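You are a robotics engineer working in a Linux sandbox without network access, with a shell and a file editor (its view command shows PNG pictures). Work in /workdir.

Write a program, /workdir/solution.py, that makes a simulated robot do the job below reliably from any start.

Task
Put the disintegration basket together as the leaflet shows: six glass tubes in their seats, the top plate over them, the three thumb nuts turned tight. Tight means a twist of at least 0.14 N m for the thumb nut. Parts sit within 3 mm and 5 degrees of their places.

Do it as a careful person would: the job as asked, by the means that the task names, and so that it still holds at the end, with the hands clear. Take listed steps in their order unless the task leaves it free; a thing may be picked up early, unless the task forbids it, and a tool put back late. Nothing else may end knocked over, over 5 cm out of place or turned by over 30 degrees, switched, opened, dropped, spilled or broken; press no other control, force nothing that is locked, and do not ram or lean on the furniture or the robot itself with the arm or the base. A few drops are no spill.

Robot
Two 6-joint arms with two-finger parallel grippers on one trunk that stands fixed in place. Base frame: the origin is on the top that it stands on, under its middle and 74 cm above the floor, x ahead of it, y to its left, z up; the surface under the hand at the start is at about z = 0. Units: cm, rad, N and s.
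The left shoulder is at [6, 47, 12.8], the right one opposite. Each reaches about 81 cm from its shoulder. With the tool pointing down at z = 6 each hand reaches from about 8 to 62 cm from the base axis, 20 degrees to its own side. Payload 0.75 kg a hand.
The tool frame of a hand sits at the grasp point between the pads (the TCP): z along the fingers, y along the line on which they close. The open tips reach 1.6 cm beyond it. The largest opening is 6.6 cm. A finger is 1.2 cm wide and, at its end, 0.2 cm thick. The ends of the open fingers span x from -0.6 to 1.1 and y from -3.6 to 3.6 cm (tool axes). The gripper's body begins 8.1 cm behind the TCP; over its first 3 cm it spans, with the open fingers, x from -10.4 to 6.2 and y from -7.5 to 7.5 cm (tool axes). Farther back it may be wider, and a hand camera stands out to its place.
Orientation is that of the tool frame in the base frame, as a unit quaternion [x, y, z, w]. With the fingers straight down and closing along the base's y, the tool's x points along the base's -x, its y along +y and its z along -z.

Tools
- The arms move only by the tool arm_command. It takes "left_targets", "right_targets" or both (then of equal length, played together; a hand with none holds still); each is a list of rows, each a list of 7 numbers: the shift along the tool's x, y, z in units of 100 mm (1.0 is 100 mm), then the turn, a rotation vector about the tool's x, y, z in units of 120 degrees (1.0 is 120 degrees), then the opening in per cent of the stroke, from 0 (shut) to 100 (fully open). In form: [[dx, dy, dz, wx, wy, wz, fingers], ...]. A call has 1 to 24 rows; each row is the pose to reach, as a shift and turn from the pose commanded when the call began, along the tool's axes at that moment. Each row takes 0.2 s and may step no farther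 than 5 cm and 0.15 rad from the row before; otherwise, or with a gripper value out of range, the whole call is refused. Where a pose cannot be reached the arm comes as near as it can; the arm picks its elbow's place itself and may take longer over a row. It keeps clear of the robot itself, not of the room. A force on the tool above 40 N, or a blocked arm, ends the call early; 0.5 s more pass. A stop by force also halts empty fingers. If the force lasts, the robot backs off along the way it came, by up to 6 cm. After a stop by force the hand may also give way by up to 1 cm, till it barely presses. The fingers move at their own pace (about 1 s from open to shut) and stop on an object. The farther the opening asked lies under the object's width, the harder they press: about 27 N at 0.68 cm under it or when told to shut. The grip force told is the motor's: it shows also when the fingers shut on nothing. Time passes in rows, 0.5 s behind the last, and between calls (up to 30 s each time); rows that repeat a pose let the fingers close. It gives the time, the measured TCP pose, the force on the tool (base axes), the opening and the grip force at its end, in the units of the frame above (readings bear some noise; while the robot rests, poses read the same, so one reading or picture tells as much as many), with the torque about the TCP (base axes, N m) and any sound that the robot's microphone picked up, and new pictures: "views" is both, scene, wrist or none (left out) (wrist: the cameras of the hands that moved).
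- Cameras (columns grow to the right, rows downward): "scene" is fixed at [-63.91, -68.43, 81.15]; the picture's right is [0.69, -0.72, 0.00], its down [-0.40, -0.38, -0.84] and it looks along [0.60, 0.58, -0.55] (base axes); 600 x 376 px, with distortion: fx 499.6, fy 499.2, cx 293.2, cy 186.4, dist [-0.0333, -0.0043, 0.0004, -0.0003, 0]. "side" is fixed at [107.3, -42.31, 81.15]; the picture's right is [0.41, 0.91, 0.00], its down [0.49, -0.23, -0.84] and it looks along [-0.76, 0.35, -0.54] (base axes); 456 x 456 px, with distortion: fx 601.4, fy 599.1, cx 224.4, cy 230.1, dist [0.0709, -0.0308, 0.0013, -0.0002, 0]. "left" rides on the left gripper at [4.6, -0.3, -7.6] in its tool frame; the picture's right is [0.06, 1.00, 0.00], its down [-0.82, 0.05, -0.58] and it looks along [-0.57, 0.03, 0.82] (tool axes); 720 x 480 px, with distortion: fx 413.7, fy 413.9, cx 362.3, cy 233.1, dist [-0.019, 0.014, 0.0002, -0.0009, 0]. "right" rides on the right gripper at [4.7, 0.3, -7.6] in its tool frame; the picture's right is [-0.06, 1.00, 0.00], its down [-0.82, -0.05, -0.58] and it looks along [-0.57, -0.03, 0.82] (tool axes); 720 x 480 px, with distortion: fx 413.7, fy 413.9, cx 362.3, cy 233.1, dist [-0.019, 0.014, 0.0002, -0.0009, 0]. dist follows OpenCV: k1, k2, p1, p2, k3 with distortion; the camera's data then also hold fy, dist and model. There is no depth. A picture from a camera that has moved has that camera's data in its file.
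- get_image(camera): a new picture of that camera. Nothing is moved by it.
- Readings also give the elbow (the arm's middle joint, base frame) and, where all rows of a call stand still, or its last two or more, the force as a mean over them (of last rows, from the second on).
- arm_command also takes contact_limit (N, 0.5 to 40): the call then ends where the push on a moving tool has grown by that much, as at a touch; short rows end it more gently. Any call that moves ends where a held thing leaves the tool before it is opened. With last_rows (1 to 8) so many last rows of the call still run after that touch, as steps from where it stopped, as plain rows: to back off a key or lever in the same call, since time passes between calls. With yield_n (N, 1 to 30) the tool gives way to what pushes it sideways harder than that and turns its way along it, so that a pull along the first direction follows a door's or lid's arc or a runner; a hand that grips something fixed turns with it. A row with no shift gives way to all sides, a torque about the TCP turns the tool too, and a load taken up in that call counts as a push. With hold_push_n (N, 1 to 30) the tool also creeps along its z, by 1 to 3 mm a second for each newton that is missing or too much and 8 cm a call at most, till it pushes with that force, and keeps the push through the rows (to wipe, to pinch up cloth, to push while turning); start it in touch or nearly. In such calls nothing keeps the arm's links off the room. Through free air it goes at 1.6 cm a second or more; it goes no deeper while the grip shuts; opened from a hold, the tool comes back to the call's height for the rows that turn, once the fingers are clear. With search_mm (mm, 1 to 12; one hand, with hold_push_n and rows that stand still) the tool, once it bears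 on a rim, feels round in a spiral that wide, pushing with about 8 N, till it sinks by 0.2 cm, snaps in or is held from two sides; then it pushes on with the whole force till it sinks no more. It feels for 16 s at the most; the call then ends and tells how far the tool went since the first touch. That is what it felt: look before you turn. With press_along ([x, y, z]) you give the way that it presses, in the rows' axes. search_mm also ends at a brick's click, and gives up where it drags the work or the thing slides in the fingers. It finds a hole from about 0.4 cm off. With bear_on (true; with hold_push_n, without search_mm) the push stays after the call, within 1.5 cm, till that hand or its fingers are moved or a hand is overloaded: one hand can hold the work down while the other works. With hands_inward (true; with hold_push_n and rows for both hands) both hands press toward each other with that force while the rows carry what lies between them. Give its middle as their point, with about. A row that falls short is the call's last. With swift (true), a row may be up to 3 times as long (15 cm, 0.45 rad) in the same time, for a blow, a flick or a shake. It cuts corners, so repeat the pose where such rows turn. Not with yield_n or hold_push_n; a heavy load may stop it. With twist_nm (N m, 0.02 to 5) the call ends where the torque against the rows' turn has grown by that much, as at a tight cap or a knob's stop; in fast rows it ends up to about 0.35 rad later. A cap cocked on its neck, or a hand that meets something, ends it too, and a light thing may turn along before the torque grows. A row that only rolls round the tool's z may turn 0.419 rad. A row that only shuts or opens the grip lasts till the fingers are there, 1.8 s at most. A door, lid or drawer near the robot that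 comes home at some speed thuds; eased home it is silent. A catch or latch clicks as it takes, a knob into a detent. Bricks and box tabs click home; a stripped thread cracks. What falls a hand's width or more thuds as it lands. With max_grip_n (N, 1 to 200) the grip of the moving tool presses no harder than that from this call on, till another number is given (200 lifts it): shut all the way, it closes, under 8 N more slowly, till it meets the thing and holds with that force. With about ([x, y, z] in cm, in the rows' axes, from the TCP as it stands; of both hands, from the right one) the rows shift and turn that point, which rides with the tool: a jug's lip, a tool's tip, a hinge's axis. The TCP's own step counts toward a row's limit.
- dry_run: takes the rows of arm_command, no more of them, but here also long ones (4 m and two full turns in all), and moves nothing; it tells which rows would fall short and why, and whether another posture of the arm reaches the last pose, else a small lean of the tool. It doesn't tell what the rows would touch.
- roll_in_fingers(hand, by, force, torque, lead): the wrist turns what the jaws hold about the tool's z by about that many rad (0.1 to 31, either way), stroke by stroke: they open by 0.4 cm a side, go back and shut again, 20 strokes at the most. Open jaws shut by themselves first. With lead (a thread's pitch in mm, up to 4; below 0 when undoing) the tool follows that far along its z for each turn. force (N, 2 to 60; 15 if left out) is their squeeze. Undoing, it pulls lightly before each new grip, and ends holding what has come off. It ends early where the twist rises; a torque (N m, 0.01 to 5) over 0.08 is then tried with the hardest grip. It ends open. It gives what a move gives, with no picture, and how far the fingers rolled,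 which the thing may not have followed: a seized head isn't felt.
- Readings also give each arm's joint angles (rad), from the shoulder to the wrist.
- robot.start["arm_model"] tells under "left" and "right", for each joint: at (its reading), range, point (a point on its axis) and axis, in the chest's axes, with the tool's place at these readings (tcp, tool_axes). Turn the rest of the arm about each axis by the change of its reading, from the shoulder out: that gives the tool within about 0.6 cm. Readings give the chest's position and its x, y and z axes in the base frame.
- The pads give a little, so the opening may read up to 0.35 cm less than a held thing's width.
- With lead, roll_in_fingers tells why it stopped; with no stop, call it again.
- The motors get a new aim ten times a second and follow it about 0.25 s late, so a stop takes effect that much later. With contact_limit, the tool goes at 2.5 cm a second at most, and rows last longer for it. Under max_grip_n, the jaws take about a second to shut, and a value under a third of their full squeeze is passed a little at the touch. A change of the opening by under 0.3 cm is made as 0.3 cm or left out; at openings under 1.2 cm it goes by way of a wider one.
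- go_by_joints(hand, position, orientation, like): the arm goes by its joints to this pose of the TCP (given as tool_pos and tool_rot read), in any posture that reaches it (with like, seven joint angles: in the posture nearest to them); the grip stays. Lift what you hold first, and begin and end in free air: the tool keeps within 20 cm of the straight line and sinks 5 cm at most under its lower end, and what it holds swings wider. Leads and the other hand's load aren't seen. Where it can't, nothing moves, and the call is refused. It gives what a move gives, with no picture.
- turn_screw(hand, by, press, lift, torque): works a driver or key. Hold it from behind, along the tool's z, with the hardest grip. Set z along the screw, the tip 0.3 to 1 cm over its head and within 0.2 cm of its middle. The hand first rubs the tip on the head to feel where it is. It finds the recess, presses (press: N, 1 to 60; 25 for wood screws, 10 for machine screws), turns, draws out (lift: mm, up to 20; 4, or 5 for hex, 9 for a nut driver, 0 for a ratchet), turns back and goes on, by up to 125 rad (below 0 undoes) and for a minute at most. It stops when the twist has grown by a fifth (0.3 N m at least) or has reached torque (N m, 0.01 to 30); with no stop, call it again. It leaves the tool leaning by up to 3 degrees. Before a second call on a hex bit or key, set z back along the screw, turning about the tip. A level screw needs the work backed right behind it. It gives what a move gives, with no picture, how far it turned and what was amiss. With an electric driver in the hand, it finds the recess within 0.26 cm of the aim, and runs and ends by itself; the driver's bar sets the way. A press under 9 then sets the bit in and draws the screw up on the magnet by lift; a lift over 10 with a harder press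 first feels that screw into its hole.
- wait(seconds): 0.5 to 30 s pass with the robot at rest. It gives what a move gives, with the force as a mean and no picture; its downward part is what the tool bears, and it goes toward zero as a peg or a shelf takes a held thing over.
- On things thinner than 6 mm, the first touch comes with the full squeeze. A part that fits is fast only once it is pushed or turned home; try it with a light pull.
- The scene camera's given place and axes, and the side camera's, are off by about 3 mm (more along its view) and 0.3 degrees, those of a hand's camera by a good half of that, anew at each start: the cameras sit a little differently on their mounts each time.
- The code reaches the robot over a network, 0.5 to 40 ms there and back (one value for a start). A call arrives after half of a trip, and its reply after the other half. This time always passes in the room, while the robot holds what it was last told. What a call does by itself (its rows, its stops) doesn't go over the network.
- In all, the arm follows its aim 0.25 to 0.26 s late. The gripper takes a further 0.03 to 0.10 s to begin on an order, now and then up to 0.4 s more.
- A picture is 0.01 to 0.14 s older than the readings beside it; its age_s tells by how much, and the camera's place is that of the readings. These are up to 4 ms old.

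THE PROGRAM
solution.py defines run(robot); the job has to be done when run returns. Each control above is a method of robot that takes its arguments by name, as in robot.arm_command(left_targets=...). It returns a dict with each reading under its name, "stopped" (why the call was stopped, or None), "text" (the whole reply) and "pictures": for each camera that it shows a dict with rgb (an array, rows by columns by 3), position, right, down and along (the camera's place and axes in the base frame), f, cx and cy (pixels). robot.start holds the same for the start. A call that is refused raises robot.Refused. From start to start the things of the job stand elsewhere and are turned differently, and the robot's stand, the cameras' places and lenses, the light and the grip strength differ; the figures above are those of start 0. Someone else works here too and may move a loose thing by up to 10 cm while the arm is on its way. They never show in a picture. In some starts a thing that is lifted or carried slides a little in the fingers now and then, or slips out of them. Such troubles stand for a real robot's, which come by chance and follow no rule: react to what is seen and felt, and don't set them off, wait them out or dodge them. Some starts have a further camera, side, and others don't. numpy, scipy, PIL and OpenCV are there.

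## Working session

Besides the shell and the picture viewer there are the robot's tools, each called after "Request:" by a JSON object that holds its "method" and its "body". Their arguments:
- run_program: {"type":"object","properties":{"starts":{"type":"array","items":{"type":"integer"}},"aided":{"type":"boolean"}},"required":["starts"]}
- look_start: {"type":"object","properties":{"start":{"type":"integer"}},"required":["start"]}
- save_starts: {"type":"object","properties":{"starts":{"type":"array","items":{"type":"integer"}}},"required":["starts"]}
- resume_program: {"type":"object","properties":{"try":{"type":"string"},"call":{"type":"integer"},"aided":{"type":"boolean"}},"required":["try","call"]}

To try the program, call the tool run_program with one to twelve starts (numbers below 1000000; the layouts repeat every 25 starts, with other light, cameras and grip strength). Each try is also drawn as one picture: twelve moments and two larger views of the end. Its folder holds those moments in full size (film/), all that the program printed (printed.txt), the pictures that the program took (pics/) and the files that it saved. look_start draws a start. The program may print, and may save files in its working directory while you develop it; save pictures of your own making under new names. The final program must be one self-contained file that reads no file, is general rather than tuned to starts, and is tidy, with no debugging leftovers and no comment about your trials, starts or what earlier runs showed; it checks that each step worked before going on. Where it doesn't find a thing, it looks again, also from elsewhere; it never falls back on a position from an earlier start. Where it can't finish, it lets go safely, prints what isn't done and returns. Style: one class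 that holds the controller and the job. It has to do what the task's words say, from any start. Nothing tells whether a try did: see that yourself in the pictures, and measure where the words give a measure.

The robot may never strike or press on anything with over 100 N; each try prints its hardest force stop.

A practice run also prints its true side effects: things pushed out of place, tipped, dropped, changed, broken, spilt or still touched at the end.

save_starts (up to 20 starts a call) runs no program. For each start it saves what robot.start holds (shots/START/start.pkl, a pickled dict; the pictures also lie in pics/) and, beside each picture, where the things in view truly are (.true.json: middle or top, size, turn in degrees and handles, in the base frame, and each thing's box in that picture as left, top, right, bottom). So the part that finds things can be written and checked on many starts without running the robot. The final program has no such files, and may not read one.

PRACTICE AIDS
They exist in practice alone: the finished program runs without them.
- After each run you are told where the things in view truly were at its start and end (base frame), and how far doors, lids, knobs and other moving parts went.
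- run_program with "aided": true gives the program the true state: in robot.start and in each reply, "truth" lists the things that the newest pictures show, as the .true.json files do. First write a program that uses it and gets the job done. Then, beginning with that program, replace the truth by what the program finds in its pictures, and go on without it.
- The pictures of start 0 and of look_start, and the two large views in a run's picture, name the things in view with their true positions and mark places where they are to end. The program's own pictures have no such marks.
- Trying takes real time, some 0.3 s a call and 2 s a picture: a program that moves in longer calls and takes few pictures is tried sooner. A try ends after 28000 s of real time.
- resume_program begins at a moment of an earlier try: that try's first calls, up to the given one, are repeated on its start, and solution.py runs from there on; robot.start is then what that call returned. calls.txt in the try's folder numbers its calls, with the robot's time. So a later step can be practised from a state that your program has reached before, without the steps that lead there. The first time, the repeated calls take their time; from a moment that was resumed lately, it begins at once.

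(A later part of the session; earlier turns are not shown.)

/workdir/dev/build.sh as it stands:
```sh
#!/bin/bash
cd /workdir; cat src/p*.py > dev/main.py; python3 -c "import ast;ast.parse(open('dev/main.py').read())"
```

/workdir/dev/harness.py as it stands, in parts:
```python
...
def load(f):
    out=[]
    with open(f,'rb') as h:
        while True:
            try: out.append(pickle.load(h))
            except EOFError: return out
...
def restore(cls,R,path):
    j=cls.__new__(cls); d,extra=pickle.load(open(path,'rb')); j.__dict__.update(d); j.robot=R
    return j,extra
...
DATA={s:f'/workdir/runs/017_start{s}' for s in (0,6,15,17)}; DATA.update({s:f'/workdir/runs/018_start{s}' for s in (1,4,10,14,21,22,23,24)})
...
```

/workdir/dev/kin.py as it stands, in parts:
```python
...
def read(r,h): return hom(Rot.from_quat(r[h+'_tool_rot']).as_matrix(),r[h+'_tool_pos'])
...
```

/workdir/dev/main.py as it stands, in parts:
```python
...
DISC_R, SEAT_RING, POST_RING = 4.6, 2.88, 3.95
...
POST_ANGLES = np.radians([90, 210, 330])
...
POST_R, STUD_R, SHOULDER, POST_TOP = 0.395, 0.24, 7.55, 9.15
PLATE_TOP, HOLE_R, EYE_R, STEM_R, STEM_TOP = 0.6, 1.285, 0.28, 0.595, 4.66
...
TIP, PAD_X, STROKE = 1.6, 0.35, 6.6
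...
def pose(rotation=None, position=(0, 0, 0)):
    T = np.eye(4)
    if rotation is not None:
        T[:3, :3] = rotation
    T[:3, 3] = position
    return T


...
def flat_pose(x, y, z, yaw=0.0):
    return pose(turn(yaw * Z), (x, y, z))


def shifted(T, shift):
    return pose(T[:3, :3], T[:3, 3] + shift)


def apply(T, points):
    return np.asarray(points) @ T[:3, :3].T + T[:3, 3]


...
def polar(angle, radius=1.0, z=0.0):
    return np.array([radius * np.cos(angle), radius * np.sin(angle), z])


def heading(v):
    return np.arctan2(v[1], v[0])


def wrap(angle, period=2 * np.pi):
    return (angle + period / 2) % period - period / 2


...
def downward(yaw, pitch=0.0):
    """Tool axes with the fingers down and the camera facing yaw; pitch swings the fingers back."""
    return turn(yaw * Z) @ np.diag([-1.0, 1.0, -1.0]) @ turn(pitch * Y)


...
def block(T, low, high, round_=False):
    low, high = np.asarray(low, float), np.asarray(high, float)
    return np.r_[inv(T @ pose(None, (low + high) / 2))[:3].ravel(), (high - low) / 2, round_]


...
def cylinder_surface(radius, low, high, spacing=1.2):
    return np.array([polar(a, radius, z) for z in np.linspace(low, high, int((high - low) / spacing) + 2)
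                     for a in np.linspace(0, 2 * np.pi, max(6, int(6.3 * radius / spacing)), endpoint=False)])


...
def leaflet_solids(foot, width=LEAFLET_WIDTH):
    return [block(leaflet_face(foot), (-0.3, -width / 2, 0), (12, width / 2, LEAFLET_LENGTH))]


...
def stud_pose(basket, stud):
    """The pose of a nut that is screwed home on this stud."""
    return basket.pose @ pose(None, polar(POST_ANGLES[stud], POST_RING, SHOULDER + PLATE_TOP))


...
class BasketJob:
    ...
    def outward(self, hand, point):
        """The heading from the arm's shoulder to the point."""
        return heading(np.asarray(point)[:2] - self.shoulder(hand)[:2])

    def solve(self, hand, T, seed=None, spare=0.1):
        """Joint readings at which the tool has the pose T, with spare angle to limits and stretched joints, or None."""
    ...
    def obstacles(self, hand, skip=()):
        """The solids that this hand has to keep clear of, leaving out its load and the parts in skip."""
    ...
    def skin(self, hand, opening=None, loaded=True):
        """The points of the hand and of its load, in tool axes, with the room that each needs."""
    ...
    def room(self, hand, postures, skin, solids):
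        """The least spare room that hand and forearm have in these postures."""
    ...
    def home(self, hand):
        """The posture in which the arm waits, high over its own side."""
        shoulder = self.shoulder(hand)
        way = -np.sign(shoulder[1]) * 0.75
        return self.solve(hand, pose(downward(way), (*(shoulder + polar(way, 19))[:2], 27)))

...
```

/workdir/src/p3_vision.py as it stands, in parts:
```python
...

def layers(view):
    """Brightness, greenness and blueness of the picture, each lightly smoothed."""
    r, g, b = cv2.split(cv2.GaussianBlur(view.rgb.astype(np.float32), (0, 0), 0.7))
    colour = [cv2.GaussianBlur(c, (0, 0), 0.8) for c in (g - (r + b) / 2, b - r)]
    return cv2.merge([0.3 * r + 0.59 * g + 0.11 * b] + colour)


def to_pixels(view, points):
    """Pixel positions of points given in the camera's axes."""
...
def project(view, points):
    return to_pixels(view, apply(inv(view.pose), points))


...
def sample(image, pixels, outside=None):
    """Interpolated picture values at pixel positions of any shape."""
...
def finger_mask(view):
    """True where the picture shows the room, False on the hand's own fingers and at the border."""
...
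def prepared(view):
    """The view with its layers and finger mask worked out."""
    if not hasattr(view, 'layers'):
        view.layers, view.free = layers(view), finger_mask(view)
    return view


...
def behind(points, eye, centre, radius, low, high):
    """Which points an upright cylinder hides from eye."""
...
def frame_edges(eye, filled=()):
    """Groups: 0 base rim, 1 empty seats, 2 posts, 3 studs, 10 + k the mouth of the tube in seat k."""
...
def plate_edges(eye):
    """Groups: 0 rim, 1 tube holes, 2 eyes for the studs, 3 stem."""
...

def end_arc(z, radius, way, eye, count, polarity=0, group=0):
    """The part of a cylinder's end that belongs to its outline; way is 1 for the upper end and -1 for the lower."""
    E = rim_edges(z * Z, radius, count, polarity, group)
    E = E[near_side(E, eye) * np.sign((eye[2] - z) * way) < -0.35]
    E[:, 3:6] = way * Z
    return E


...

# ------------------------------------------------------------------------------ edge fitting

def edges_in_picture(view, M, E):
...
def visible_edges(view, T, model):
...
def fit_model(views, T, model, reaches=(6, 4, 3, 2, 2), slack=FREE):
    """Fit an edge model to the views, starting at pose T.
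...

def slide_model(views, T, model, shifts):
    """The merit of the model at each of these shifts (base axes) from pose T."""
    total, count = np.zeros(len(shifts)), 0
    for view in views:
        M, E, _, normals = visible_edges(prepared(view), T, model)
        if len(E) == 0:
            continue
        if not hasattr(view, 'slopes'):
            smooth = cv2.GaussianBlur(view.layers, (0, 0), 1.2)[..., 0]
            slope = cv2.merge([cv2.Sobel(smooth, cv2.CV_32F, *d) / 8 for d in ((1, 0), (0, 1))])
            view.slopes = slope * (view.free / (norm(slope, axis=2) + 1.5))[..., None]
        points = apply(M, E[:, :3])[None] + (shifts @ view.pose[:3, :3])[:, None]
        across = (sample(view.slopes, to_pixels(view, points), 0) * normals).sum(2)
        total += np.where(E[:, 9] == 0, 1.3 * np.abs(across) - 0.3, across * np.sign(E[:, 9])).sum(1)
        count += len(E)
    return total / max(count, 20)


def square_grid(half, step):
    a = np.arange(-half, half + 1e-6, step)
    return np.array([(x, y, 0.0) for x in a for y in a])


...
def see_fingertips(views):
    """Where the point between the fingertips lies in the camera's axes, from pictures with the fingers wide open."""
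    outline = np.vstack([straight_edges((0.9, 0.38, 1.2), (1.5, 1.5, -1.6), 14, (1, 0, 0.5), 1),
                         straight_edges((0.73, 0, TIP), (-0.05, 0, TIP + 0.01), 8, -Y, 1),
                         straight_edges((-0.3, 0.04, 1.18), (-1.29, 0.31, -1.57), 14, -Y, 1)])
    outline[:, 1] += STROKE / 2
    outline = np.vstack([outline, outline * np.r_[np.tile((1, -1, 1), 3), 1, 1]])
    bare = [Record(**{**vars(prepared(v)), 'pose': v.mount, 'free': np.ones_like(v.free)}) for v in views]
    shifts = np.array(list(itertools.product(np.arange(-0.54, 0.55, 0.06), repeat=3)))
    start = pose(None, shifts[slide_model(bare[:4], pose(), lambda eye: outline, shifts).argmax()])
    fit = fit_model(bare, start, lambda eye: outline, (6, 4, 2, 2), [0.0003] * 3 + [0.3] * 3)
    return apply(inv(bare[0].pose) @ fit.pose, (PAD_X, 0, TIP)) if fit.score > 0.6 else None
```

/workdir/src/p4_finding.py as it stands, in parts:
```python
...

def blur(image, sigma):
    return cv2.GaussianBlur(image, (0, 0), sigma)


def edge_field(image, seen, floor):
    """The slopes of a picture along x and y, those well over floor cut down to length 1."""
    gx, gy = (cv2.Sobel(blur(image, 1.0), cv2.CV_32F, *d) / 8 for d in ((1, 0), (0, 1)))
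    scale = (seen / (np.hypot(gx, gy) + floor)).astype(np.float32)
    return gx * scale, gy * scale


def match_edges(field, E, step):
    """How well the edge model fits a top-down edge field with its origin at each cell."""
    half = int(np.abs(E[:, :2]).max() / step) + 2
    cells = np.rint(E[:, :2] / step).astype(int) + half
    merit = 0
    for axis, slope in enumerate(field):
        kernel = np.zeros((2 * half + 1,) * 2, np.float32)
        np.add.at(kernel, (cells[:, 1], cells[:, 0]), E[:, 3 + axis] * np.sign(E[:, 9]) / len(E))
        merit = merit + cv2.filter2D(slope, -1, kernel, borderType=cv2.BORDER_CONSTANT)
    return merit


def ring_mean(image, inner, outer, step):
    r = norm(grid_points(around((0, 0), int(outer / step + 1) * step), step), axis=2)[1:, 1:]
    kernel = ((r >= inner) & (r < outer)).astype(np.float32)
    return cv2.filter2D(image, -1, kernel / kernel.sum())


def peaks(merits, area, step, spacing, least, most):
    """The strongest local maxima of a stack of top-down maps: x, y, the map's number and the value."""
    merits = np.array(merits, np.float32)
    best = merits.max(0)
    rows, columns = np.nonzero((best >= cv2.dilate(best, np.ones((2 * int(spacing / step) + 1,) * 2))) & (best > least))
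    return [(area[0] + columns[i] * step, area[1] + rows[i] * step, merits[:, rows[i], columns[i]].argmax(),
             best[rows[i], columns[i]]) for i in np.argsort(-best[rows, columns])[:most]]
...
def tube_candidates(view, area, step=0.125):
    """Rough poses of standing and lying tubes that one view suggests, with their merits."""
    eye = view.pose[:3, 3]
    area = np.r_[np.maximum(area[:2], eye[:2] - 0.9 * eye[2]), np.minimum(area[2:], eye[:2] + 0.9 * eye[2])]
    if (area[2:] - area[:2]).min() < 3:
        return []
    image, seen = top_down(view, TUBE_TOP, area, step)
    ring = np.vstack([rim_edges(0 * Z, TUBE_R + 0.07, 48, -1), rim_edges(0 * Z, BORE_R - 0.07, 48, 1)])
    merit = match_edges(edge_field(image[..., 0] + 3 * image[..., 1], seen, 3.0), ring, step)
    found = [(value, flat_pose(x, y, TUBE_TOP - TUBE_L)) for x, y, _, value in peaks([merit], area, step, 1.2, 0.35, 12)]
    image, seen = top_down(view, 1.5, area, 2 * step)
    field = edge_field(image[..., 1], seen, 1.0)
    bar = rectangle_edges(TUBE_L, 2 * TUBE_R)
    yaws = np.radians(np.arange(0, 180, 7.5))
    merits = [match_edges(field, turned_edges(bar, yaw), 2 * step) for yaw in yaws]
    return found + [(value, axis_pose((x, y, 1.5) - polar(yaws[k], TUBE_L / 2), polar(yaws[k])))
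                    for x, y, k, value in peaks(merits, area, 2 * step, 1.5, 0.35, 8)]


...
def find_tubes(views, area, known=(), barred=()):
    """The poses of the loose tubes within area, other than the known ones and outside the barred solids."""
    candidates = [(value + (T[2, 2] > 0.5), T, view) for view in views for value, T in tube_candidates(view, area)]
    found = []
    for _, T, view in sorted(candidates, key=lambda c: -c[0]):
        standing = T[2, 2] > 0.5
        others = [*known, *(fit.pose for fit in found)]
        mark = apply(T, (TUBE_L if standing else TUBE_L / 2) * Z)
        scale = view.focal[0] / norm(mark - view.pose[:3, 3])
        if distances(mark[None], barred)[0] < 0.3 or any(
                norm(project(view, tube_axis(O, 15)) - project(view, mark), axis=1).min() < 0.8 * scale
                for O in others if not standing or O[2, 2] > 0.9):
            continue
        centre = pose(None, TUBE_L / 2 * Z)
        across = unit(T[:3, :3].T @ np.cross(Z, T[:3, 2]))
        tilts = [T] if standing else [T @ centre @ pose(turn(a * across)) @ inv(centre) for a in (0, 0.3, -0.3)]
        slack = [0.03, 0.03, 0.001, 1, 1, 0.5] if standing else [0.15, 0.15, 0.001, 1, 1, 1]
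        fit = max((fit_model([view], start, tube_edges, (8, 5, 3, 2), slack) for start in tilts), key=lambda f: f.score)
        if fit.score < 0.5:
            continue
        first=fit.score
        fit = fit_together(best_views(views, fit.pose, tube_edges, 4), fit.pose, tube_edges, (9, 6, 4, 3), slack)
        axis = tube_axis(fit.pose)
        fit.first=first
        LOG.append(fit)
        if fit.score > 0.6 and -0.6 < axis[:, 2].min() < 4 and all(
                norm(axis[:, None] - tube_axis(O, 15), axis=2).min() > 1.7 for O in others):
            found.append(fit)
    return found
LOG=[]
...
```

```bash
cd /workdir && cat > /tmp/fork.py <<'E'
import sys; sys.path.insert(0,'/workdir/dev')
from main import *
from harness import *
np.set_printoptions(precision=2,suppress=True,linewidth=200)
j,_=restore(BasketJob,None,DATA[4]+'/ck_cal.pkl'); j.unexplored=[]; j.leaflet=leaflet_solids(flat_pose(29.5,0,0)); j.boards=[block(pose(),(8,10,0),(27,36,2)),block(pose(),(8,-36,0),(27,-10,.8))]
for a in j.arms.values(): a.offsets*=0
L,R=j.arms['left'],j.arms['right']
for c in ((19,1),(15,2)):
  res=[]
  for tilt in (45,52,59):
   for k in (1,2):
    for hd in range(-150,10,20):
      for dn in (-25,0,25):
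        nd=np.radians(hd+dn+(30 if k==1 else -30)); F=flat_pose(*c,0,nd-np.pi/2); P=shifted(F,SHOULDER*Z)
        B=Record(kind='basket',pose=F,filled=set(),capped=True,nuts={1,2},tight={1,2}); j.parts=[B]
        t=np.radians(tilt); Rr=downward(np.radians(hd),-t)
        T=pose(Rr,apply(stud_pose(B,k),.95*Z))@pose(None,(-PAD_X,0,-1.15))
        q=j.solve('left',T)
        if q is None: continue
        R.q=j.home('right'); so=j.obstacles('left')
        rm=j.room('left',[q],j.skin('left',3.4),so)
        if rm<-.1: continue
        L.q=q; L.opening=2.2; so=j.obstacles('right'); n=apply(P,polar(POST_ANGLES[0],POST_RING,PLATE_TOP+.5+TIP)); ok=[]
        q0=j.solve('right',pose(downward(j.outward('right',n)),n))
        if q0 is None: continue
        for r in np.arange(-2.9,2.91,.2):
            qq=q0.copy(); qq[5]=r; rr=j.room('right',[qq],j.skin('right',2.7),so); ok.append(rr>0.1)
        s=''.join('#' if o else '.' for o in ok); res.append((max(map(len,s.split('.'))),tilt,k,hd,dn,round(rm,2),q[2:6],s,round(np.degrees(nd)),round(np.degrees(wrap(heading(n-T[:3,3])-np.radians(hd))))))
  print(c,len(res))
  for r in sorted(res,key=lambda r:-r[0]-r[5])[:22]: print('  ',*r)
E
time python3 /tmp/fork.py
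```

```text
(19, 1) 77
   8 59 1 -110 25 0.19 [ 2.15  1.49  0.83 -2.16] ......####............######## -55 22
   8 59 1 -90 0 0.19 [ 2.31  1.96  0.5  -2.32] .......###............######## -60 0
   8 59 1 -90 25 0.19 [ 2.36  2.04  0.48 -2.37] ....#####........#..########.. -35 22
   8 59 1 -50 -25 0.19 [ 2.32 -1.89  0.54  2.29] ..#..###.............########. -45 -22
   8 59 1 -50 0 0.19 [ 2.33 -1.83  0.58  2.27] ...####............########... -20 0
   8 59 1 -50 25 0.19 [ 2.3  -1.77  0.62  2.24] .####............########..... 5 22
   8 59 1 -30 -25 0.19 [ 2.14 -1.42  0.9   2.16] ...###........#....########... -25 -22
   8 59 2 -130 0 0.19 [ 1.95  1.22  1.13 -2.15] ########.............###...... -160 0
   8 59 2 -110 -25 0.19 [ 2.18  1.5   0.82 -2.17] .########............####..#.# -165 -22
   8 52 1 -90 0 0.18 [ 2.24  1.56  0.4  -1.9 ] .......##.............######## -60 0
   8 52 1 -50 0 0.18 [ 2.26 -1.5   0.49  1.92] ...###.............########... -20 0
   8 52 2 -130 0 0.18 [ 1.92  1.08  1.07 -2.01] ########..............##...... -160 0
   8 52 1 -30 0 0.07 [ 2.07 -1.21  0.87  1.97] .###.............########..... 0 0
   7 59 2 -110 0 0.19 [ 2.22  1.54  0.79 -2.18] #######............###........ -140 0
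   7 59 2 -90 -25 0.19 [ 2.37  2.07  0.47 -2.39] #######............####....... -145 -22
   7 52 2 -110 0 0.18 [ 2.16  1.32  0.72 -1.94] #######.............##........ -140 0
   6 59 1 -110 0 0.19 [ 2.09  1.46  0.84 -2.13] #.......####.......#....###### -80 0
   6 59 2 -130 25 0.19 [ 2.    1.24  1.1  -2.15] ######.............###........ -135 22
   6 52 1 -110 0 0.18 [ 2.04  1.25  0.78 -1.91] #.......###........#....###### -80 0
   6 52 2 -150 25 0.18 [ 1.68  0.92  1.36 -2.09] ######....................#... -155 23
   5 59 1 -90 -25 0.19 [ 2.25  1.91  0.51 -2.27] #........##..............##### -85 -22
   5 59 2 -90 0 0.19 [ 2.38  2.17  0.44 -2.44] #####....#.......####.......## -120 0
(15, 2) 69
   8 59 1 -110 25 0.19 [ 2.28  1.58  0.77 -2.21] .......####...........######## -55 22
   8 59 1 -50 -25 0.19 [ 2.36 -1.77  0.64  2.26] ......##..............######## -45 -22
   8 59 1 -50 0 0.19 [ 2.36 -1.71  0.68  2.25] ...####.......#....########... -20 0
   8 59 1 -50 25 0.19 [ 2.32 -1.66  0.72  2.23] .####............########..... 5 22
   8 52 1 -50 0 0.18 [ 2.3  -1.44  0.59  1.96] ...###........#....########... -20 0
   7 59 1 -90 0 0.19 [ 2.41  2.16  0.45 -2.45] .......####............####### -60 0
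   7 52 1 -90 0 0.18 [ 2.34  1.71  0.32 -1.98] .......###.............####### -60 0
   6 59 1 -130 25 0.19 [ 2.    1.24  1.1  -2.15] #.......#####......#....###### -75 22
   5 59 1 -130 -25 0.19 [ 1.87  1.23  1.09 -2.09] #####........###.............# -125 -22
   5 59 1 -110 0 0.19 [ 2.21  1.55  0.78 -2.18] #........####............##### -80 0
   5 59 1 -90 -25 0.19 [ 2.35  2.1   0.45 -2.4 ] ##.......###........#.#..##### -85 -22
   5 59 2 -130 25 0.19 [ 2.13  1.31  1.03 -2.19] #####...............##........ -135 22
   5 59 2 -110 25 0.19 [ 2.34  1.7   0.69 -2.24] #####....#........###.......## -115 22
   5 52 1 -150 0 0.18 [ 1.58  0.93  1.36 -2.03] #####........##..............# -120 0
   5 52 1 -130 -25 0.18 [ 1.83  1.09  1.04 -1.95] #####......................... -125 -23
   5 52 1 -110 0 0.18 [ 2.16  1.32  0.71 -1.94] #........###.............##### -80 0
   5 52 1 -50 -25 0.18 [ 2.3  -1.47  0.55  1.95] ........................#####. -45 -23
   4 59 2 -150 25 0.2 [ 1.84  1.06  1.35 -2.2 ] ####..................##...... -155 22
   4 59 1 -110 -25 0.19 [ 2.15  1.53  0.78 -2.15] ####..#.#..###.............### -105 -22
   4 59 2 -130 -25 0.19 [ 2.03  1.25  1.09 -2.16] ........###............####... -185 -22
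   4 59 2 -130 0 0.19 [ 2.09  1.28  1.07 -2.18] .###.................####..#.# -160 0
   4 59 2 -110 -25 0.19 [ 2.3   1.6   0.76 -2.22] .###.................####..... -165 -22
real	0m7.652s
user	0m7.787s
sys	0m0.032s
```

```bash
cd /workdir && cat > /tmp/fork.py <<'E'
import sys; sys.path.insert(0,'/workdir/dev')
from main import *
from harness import *
np.set_printoptions(precision=2,suppress=True,linewidth=200)
j,_=restore(BasketJob,None,DATA[4]+'/ck_cal.pkl'); j.unexplored=[]; j.leaflet=leaflet_solids(flat_pose(29.5,0,0)); j.boards=[block(pose(),(8,10,0),(27,36,2)),block(pose(),(8,-36,0),(27,-10,.8))]
for a in j.arms.values(): a.offsets*=0
L,R=j.arms['left'],j.arms['right']
for c in ((19,1),(14,2),(23,0)):
 for ks in ((0,),(1,2)):
  res=[]
  for tilt in (52,58,64):
   for k in ks:
    for hd in range(-150,10,10):
      for dn in (-20,0,20):
        nd=np.radians(hd+dn+(0,30,-30)[k]); F=flat_pose(*c,0,nd-np.pi/2); P=shifted(F,SHOULDER*Z)
        B=Record(kind='basket',pose=F,filled=set(),capped=True,nuts={1,2},tight={1,2}); j.parts=[]
        t=np.radians(tilt); Rr=downward(np.radians(hd),-t)
        T=pose(Rr,apply(stud_pose(B,k),.95*Z))@pose(None,(-PAD_X,0,-1.15)) if k else pose(Rr,apply(P,3*Z))@pose(None,(-PAD_X,0,-.8))
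        q=j.solve('left',T)
        if q is None: continue
        R.q=j.home('right'); so=j.obstacles('left')
        rm=j.room('left',[q],j.skin('left',3.4),so)
        if rm<.3: continue
        L.q=q; L.opening=2.2 if k else 1.5; so=j.obstacles('right'); n=apply(P,polar(POST_ANGLES[0],POST_RING,PLATE_TOP+.5+TIP))
        qs=[j.solve('right',pose(downward(nd+r),n)) for r in np.linspace(-.8,.8,9)]
        if any(x is None for x in qs) or abs(qs[0][5]-qs[-1][5])>2: continue
        rr=j.room('right',qs,j.skin('right',2.7),so)
        res.append((min(rr,rm),tilt,k,hd,dn,round(rm,2),round(rr,2),q[2:6],round(np.degrees(nd)),round(qs[4][5],2)))
  print(c,ks,len(res))
  for r in sorted(res,key=lambda r:-r[0])[:7]: print('  ',*r[1:])
E
time python3 /tmp/fork.py
```

```text
(19, 1) (0,) 26
   64 0 -50 0 1.38 -0.02 [ 2.2  -1.92  0.63  2.32] -50 2.11
   64 0 -50 20 1.38 -0.18 [ 2.2  -1.92  0.63  2.32] -30 1.75
   58 0 -50 0 1.81 -0.82 [ 2.15 -1.67  0.54  2.06] -50 2.11
   58 0 -40 0 1.05 -0.82 [ 2.07 -1.48  0.72  2.02] -40 1.93
   58 0 -30 0 1.03 -0.82 [ 1.96 -1.33  0.89  2.01] -30 1.75
   58 0 -20 0 0.38 -0.82 [ 1.84 -1.21  1.06  2.01] -20 1.58
   58 0 -140 -20 0.94 -1.02 [ 1.68  1.1   1.25 -2.03] -160 -2.12
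(19, 1) (1, 2) 37
   64 1 -50 0 3.18 2.48 [ 2.37 -2.01  0.68  2.46] -20 1.58
   64 1 -50 -20 4.23 2.33 [ 2.36 -2.06  0.66  2.48] -40 1.93
   64 1 -100 20 4.35 2.09 [ 2.3   1.85  0.75 -2.38] -50 2.11
   64 1 -40 -20 2.02 2.33 [ 2.28 -1.75  0.81  2.35] -30 1.75
   64 1 -50 20 1.89 2.08 [ 2.35 -1.95  0.71  2.43] 0 1.23
   64 2 -110 -20 3.78 1.51 [ 2.22  1.63  0.89 -2.31] -160 -2.12
   58 2 -130 0 1.48 1.42 [ 1.95  1.2   1.12 -2.13] -160 -2.12
(14, 2) (0,) 8
   52 0 -60 20 0.5 -2.11 [ 2.19 -1.44  0.41  1.77] -40 2.04
   52 0 -50 20 0.34 -2.11 [ 2.13 -1.32  0.6   1.81] -30 1.86
   52 0 -140 -20 7.14 -2.89 [ 1.82  1.04  1.12 -1.95] -160 -2.01
   58 0 -140 -20 5.27 -2.89 [ 1.85  1.16  1.16 -2.06] -160 -2.01
   64 0 -140 -20 3.5 -2.89 [ 1.87  1.26  1.21 -2.16] -160 -2.01
   52 0 -150 -20 5.81 -3.07 [ 1.7   0.97  1.27 -2.  ] -170 -1.83
   58 0 -150 -20 3.85 -3.07 [ 1.71  1.07  1.32 -2.08] -170 -1.83
(14, 2) (1, 2) 38
   64 1 -60 0 3.09 2.48 [ 2.47 -2.17  0.64  2.56] -30 1.86
   64 1 -60 20 2.45 2.08 [ 2.46 -2.1   0.66  2.52] -10 1.5
   64 1 -50 -20 1.57 2.33 [ 2.39 -1.87  0.76  2.42] -40 2.04
   58 1 -60 0 3.02 1.42 [ 2.42 -1.95  0.5   2.32] -30 1.86
   58 1 -50 -20 1.59 1.28 [ 2.35 -1.69  0.66  2.22] -40 2.04
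   58 1 -60 20 2.35 1.05 [ 2.41 -1.89  0.54  2.29] -10 1.5
   58 1 -50 0 1.01 1.42 [ 2.34 -1.65  0.69  2.21] -20 1.68
(23, 0) (0,) 36
   64 0 -50 0 4.26 -0.02 [ 2.15 -2.02  0.54  2.35] -50 2.02
   64 0 -40 0 3.15 -0.02 [ 2.07 -1.74  0.71  2.21] -40 1.85
   64 0 -30 0 2.49 -0.02 [ 1.96 -1.53  0.87  2.14] -30 1.67
   64 0 -20 0 0.72 -0.09 [ 1.84 -1.38  1.04  2.1 ] -20 1.49
   64 0 -20 -20 0.72 -0.17 [ 1.84 -1.38  1.04  2.1 ] -40 1.85
   64 0 -30 -20 2.49 -0.17 [ 1.96 -1.53  0.87  2.14] -50 2.02
   64 0 -50 20 4.26 -0.18 [ 2.15 -2.02  0.54  2.35] -30 1.67
(23, 0) (1, 2) 40
   58 1 -100 20 1.37 0.94 [ 2.13  1.55  0.7  -2.11] -50 2.02
   58 1 -80 0 3.9 0.94 [ 2.26  2.15  0.36 -2.38] -50 2.02
   64 1 -100 20 0.88 0.94 [ 2.17  1.74  0.79 -2.3 ] -50 2.02
   58 1 -90 20 3.11 0.54 [ 2.23  1.81  0.52 -2.2 ] -40 1.85
   58 1 -50 -20 6.76 0.54 [ 2.26 -1.96  0.44  2.27] -40 1.85
   64 1 -90 20 2.66 0.54 [ 2.28  2.04  0.63 -2.44] -40 1.85
   58 1 -40 -20 4.54 0.18 [ 2.19 -1.65  0.63  2.14] -30 1.67
real	0m4.470s
user	0m4.553s
sys	0m0.060s
```

```bash
cd /workdir
python3 - <<'E'
p='src/p3_vision.py'; s=open(p).read()
old=s[s.index('def slide_model'):s.index('def square_grid')]
new='''def edge_field(image, seen, floor):
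    """The slopes of a picture along x and y, those well over floor cut down to length 1."""
    gx, gy = (cv2.Sobel(blur(image, 1.0), cv2.CV_32F, *d) / 8 for d in ((1, 0), (0, 1)))
    scale = (seen / (np.hypot(gx, gy) + floor)).astype(np.float32)
    return gx * scale, gy * scale


def slide_model(views, T, model, shifts):
    """The merit of the model at each of these shifts (base axes) from pose T."""
    total, count = np.zeros(len(shifts)), 0
    for view in views:
        M, E, _, normals = visible_edges(prepared(view), T, model)
        pixels = to_pixels(view, apply(M, E[:, :3])[None] + (shifts @ view.pose[:3, :3])[:, None])
        for kind in np.unique(np.abs(E[:, 9])).astype(int):
            mix, chosen = ((1, 0, 0), (1, 0, 0), (0, 3, 0), (1, 3, 0))[kind], np.abs(E[:, 9]) == kind
            if mix not in view.slopes:
                view.slopes[mix] = cv2.merge(edge_field(blur(view.layers @ np.float32(mix), 0.7), view.free, 1.5))
            across = (sample(view.slopes[mix], pixels[:, chosen], 0) * normals[chosen]).sum(2)
            total += (across * np.sign(E[chosen, 9]) if kind else 1.3 * np.abs(across) - 0.3).sum(1)
        count += len(E)
    return total / max(count, 20)


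def locate(view, starts, model, shifts, slack):
    """Search for the model at these shifts from each of the start poses, and fit it at the best."""
    merits = np.array([slide_model([view], T, model, shifts) for T in starts])
    k, n = np.unravel_index(merits.argmax(), merits.shape)
    return fit_model([view], shifted(starts[k], shifts[n]), model, (6, 4, 3, 2, 2), slack)


'''
s=s.replace(old,new)
s=s.replace('''def layers(view):
    """Brightness, greenness and blueness of the picture, each lightly smoothed."""
    r, g, b = cv2.split(cv2.GaussianBlur(view.rgb.astype(np.float32), (0, 0), 0.7))
    colour = [cv2.GaussianBlur(c, (0, 0), 0.8) for c in (g - (r + b) / 2, b - r)]
''','''def blur(image, sigma):
    return cv2.GaussianBlur(image, (0, 0), sigma)


def layers(view):
    """Brightness, greenness and blueness of the picture, each lightly smoothed."""
    r, g, b = cv2.split(blur(view.rgb.astype(np.float32), 0.7))
    colour = [blur(c, 0.8) for c in (g - (r + b) / 2, b - r)]
''')
s=s.replace('''        view.layers, view.free = layers(view), finger_mask(view)
    return view
''','''        view.layers, view.free, view.slopes = layers(view), finger_mask(view), {}
    return view


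def beside(view, load):
    """The view without what the part in the hand hides."""
    mask = np.ones(view.rgb.shape[:2], np.float32)
    holes = [cylinder_surface(BORE_R, 0.3, 0.3, 0.4) + polar(a, SEAT_RING) for a in SEAT_ANGLES if load.kind == 'plate']
    for k, points in enumerate([PART_SKIN[load.kind]] + holes):
        pixels = project(view, apply(view.tool @ load.held, points))
        cv2.fillConvexPoly(mask, cv2.convexHull(np.rint(pixels).astype(np.int32)), min(k, 1))
    return Record(**{**vars(prepared(view)), 'free': view.free * cv2.erode(mask, np.ones((7, 7))), 'slopes': {}})
''')
s=s.replace('''def end_arc(''','''def basket_edges(eye, basket):
    """The edges of the basket as far as it is put together."""
    if not basket.capped:
        return frame_edges(eye, basket.filled)
    E = plate_edges(eye - SHOULDER * Z)
    E[:, 2] += SHOULDER
    for stud in basket.nuts:
        E = E[~behind(E, eye, polar(POST_ANGLES[stud], POST_RING), NUT_R + 0.1, TUBE_TOP - 0.1, POST_TOP + 0.7)]
    return E[E[:, 10] != 2]


def end_arc(''')
s=s.replace('''# ------------------------------------------------------------------------------ edge fitting
''','''def model_of(part):
    models = {'tube': tube_edges, 'nut': nut_edges, 'plate': plate_edges, 'basket': lambda eye: basket_edges(eye, part)}
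    return models[part.kind]


# ------------------------------------------------------------------------------ edge fitting
''')
s=s.replace("'pose': v.mount, 'free': np.ones_like(v.free)})","'pose': v.mount, 'free': np.ones_like(v.free), 'slopes': {}})")
open(p,'w').write(s)

p='src/p4_finding.py'; s=open(p).read()
i=s.index('def blur(image'); k=s.index('def match_edges'); s=s[:i]+s[k:]
s=s.replace("        first=fit.score\n","").replace("        fit.first=first\n        LOG.append(fit)\n","").replace("    return found\nLOG=[]\n","    return [fit.pose for fit in found]\n").replace("if fit.score > 0.6 and -0.6","if fit.score > 0.66 and -0.6")
open(p,'w').write(s)
E
ls runs/018_start4/pics | head -8; df -h /workdir | tail -1; du -sh runs; cat runs/018_start4/calls.txt | head -12 | cut -c1-150
```

```text
000_left.json
000_left.png
000_right.json
000_right.png
000_scene.json
000_scene.png
000_side.json
000_side.png
/dev/vda        252G  3.1G   79G   4% /
1.1G	runs
1 2.4 s arm_command
2 3.1 s go_by_joints
3 6.0 s arm_command
4 6.8 s go_by_joints
5 9.9 s arm_command
6 9.9 s get_image
7 11.5 s arm_command
8 11.5 s get_image
9 14.3 s arm_command
10 14.3 s get_image
11 16.4 s arm_command
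12 16.4 s get_image
```

```bash
cd /workdir && ls -la src && dev/build.sh && grep -n "def \|^class " dev/main.py | awk -F'def ' '{print $2}' | cut -d'(' -f1 | tr '\n' ' '; ls runs/018_start4/pics | sed -n 9,16p; cat runs/018_start4/pics/006_left.json 2>/dev/null | head -c 600
```

```text
total 84
drwxr-xr-x  2 agent agent  4096 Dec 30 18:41 .
drwxr-xr-x 10 agent agent  4096 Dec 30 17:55 ..
-rw-r--r--  1 agent agent  7258 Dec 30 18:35 p1_geometry.py
-rw-r--r--  1 agent agent  5872 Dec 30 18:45 p2_space.py
-rw-r--r--  1 agent agent 18126 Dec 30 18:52 p3_vision.py
-rw-r--r--  1 agent agent 13231 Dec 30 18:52 p4_finding.py
-rw-r--r--  1 agent agent 13269 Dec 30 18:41 p5_control.py
-rw-r--r--  1 agent agent  6011 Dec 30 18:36 p6_seeing.py
pose turn turn_vector nudge flat_pose shifted apply difference blend unit polar heading wrap nearest_rotation align axis_pose downward make_chain forward jacobian inverse angle_about reach_angles posture gravity_load block cylinder rod distances box_surface cylinder_surface finger_points hand_points arm_solids leaflet_face leaflet_solids seat_pose stud_pose part_solids make_view blur layers to_pixels project rays on_level sample finger_mask prepared beside rim_edges side_edges behind near_side mouth_edges frame_edges plate_edges basket_edges end_arc tube_edges nut_edges knurl_edges model_of edges_in_picture edge_strength search_edges visible_edges fit_model edge_field slide_model locate square_grid around straight_edges see_fingertips grid_points top_down steepness mosaic match_edges ring_mean peaks turned_edges find_leaflet blueness roughness rectangle_edges find_holders nut_candidates find_disc tube_candidates best_views worth fit_together tube_axis find_tubes collar_glint fit_nut   __init__ note tool mount shoulder outward solve line sweep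 resting_aim follow send command jump move settle grip obstacles skin room route raised detours travel home park effort look place_view viewpoint observe calibrate sight_frame adjust_arms place misfit 007_left.json
007_left.png
010_left.json
010_left.png
012_left.json
012_left.png
014_left.json
014_left.png
```

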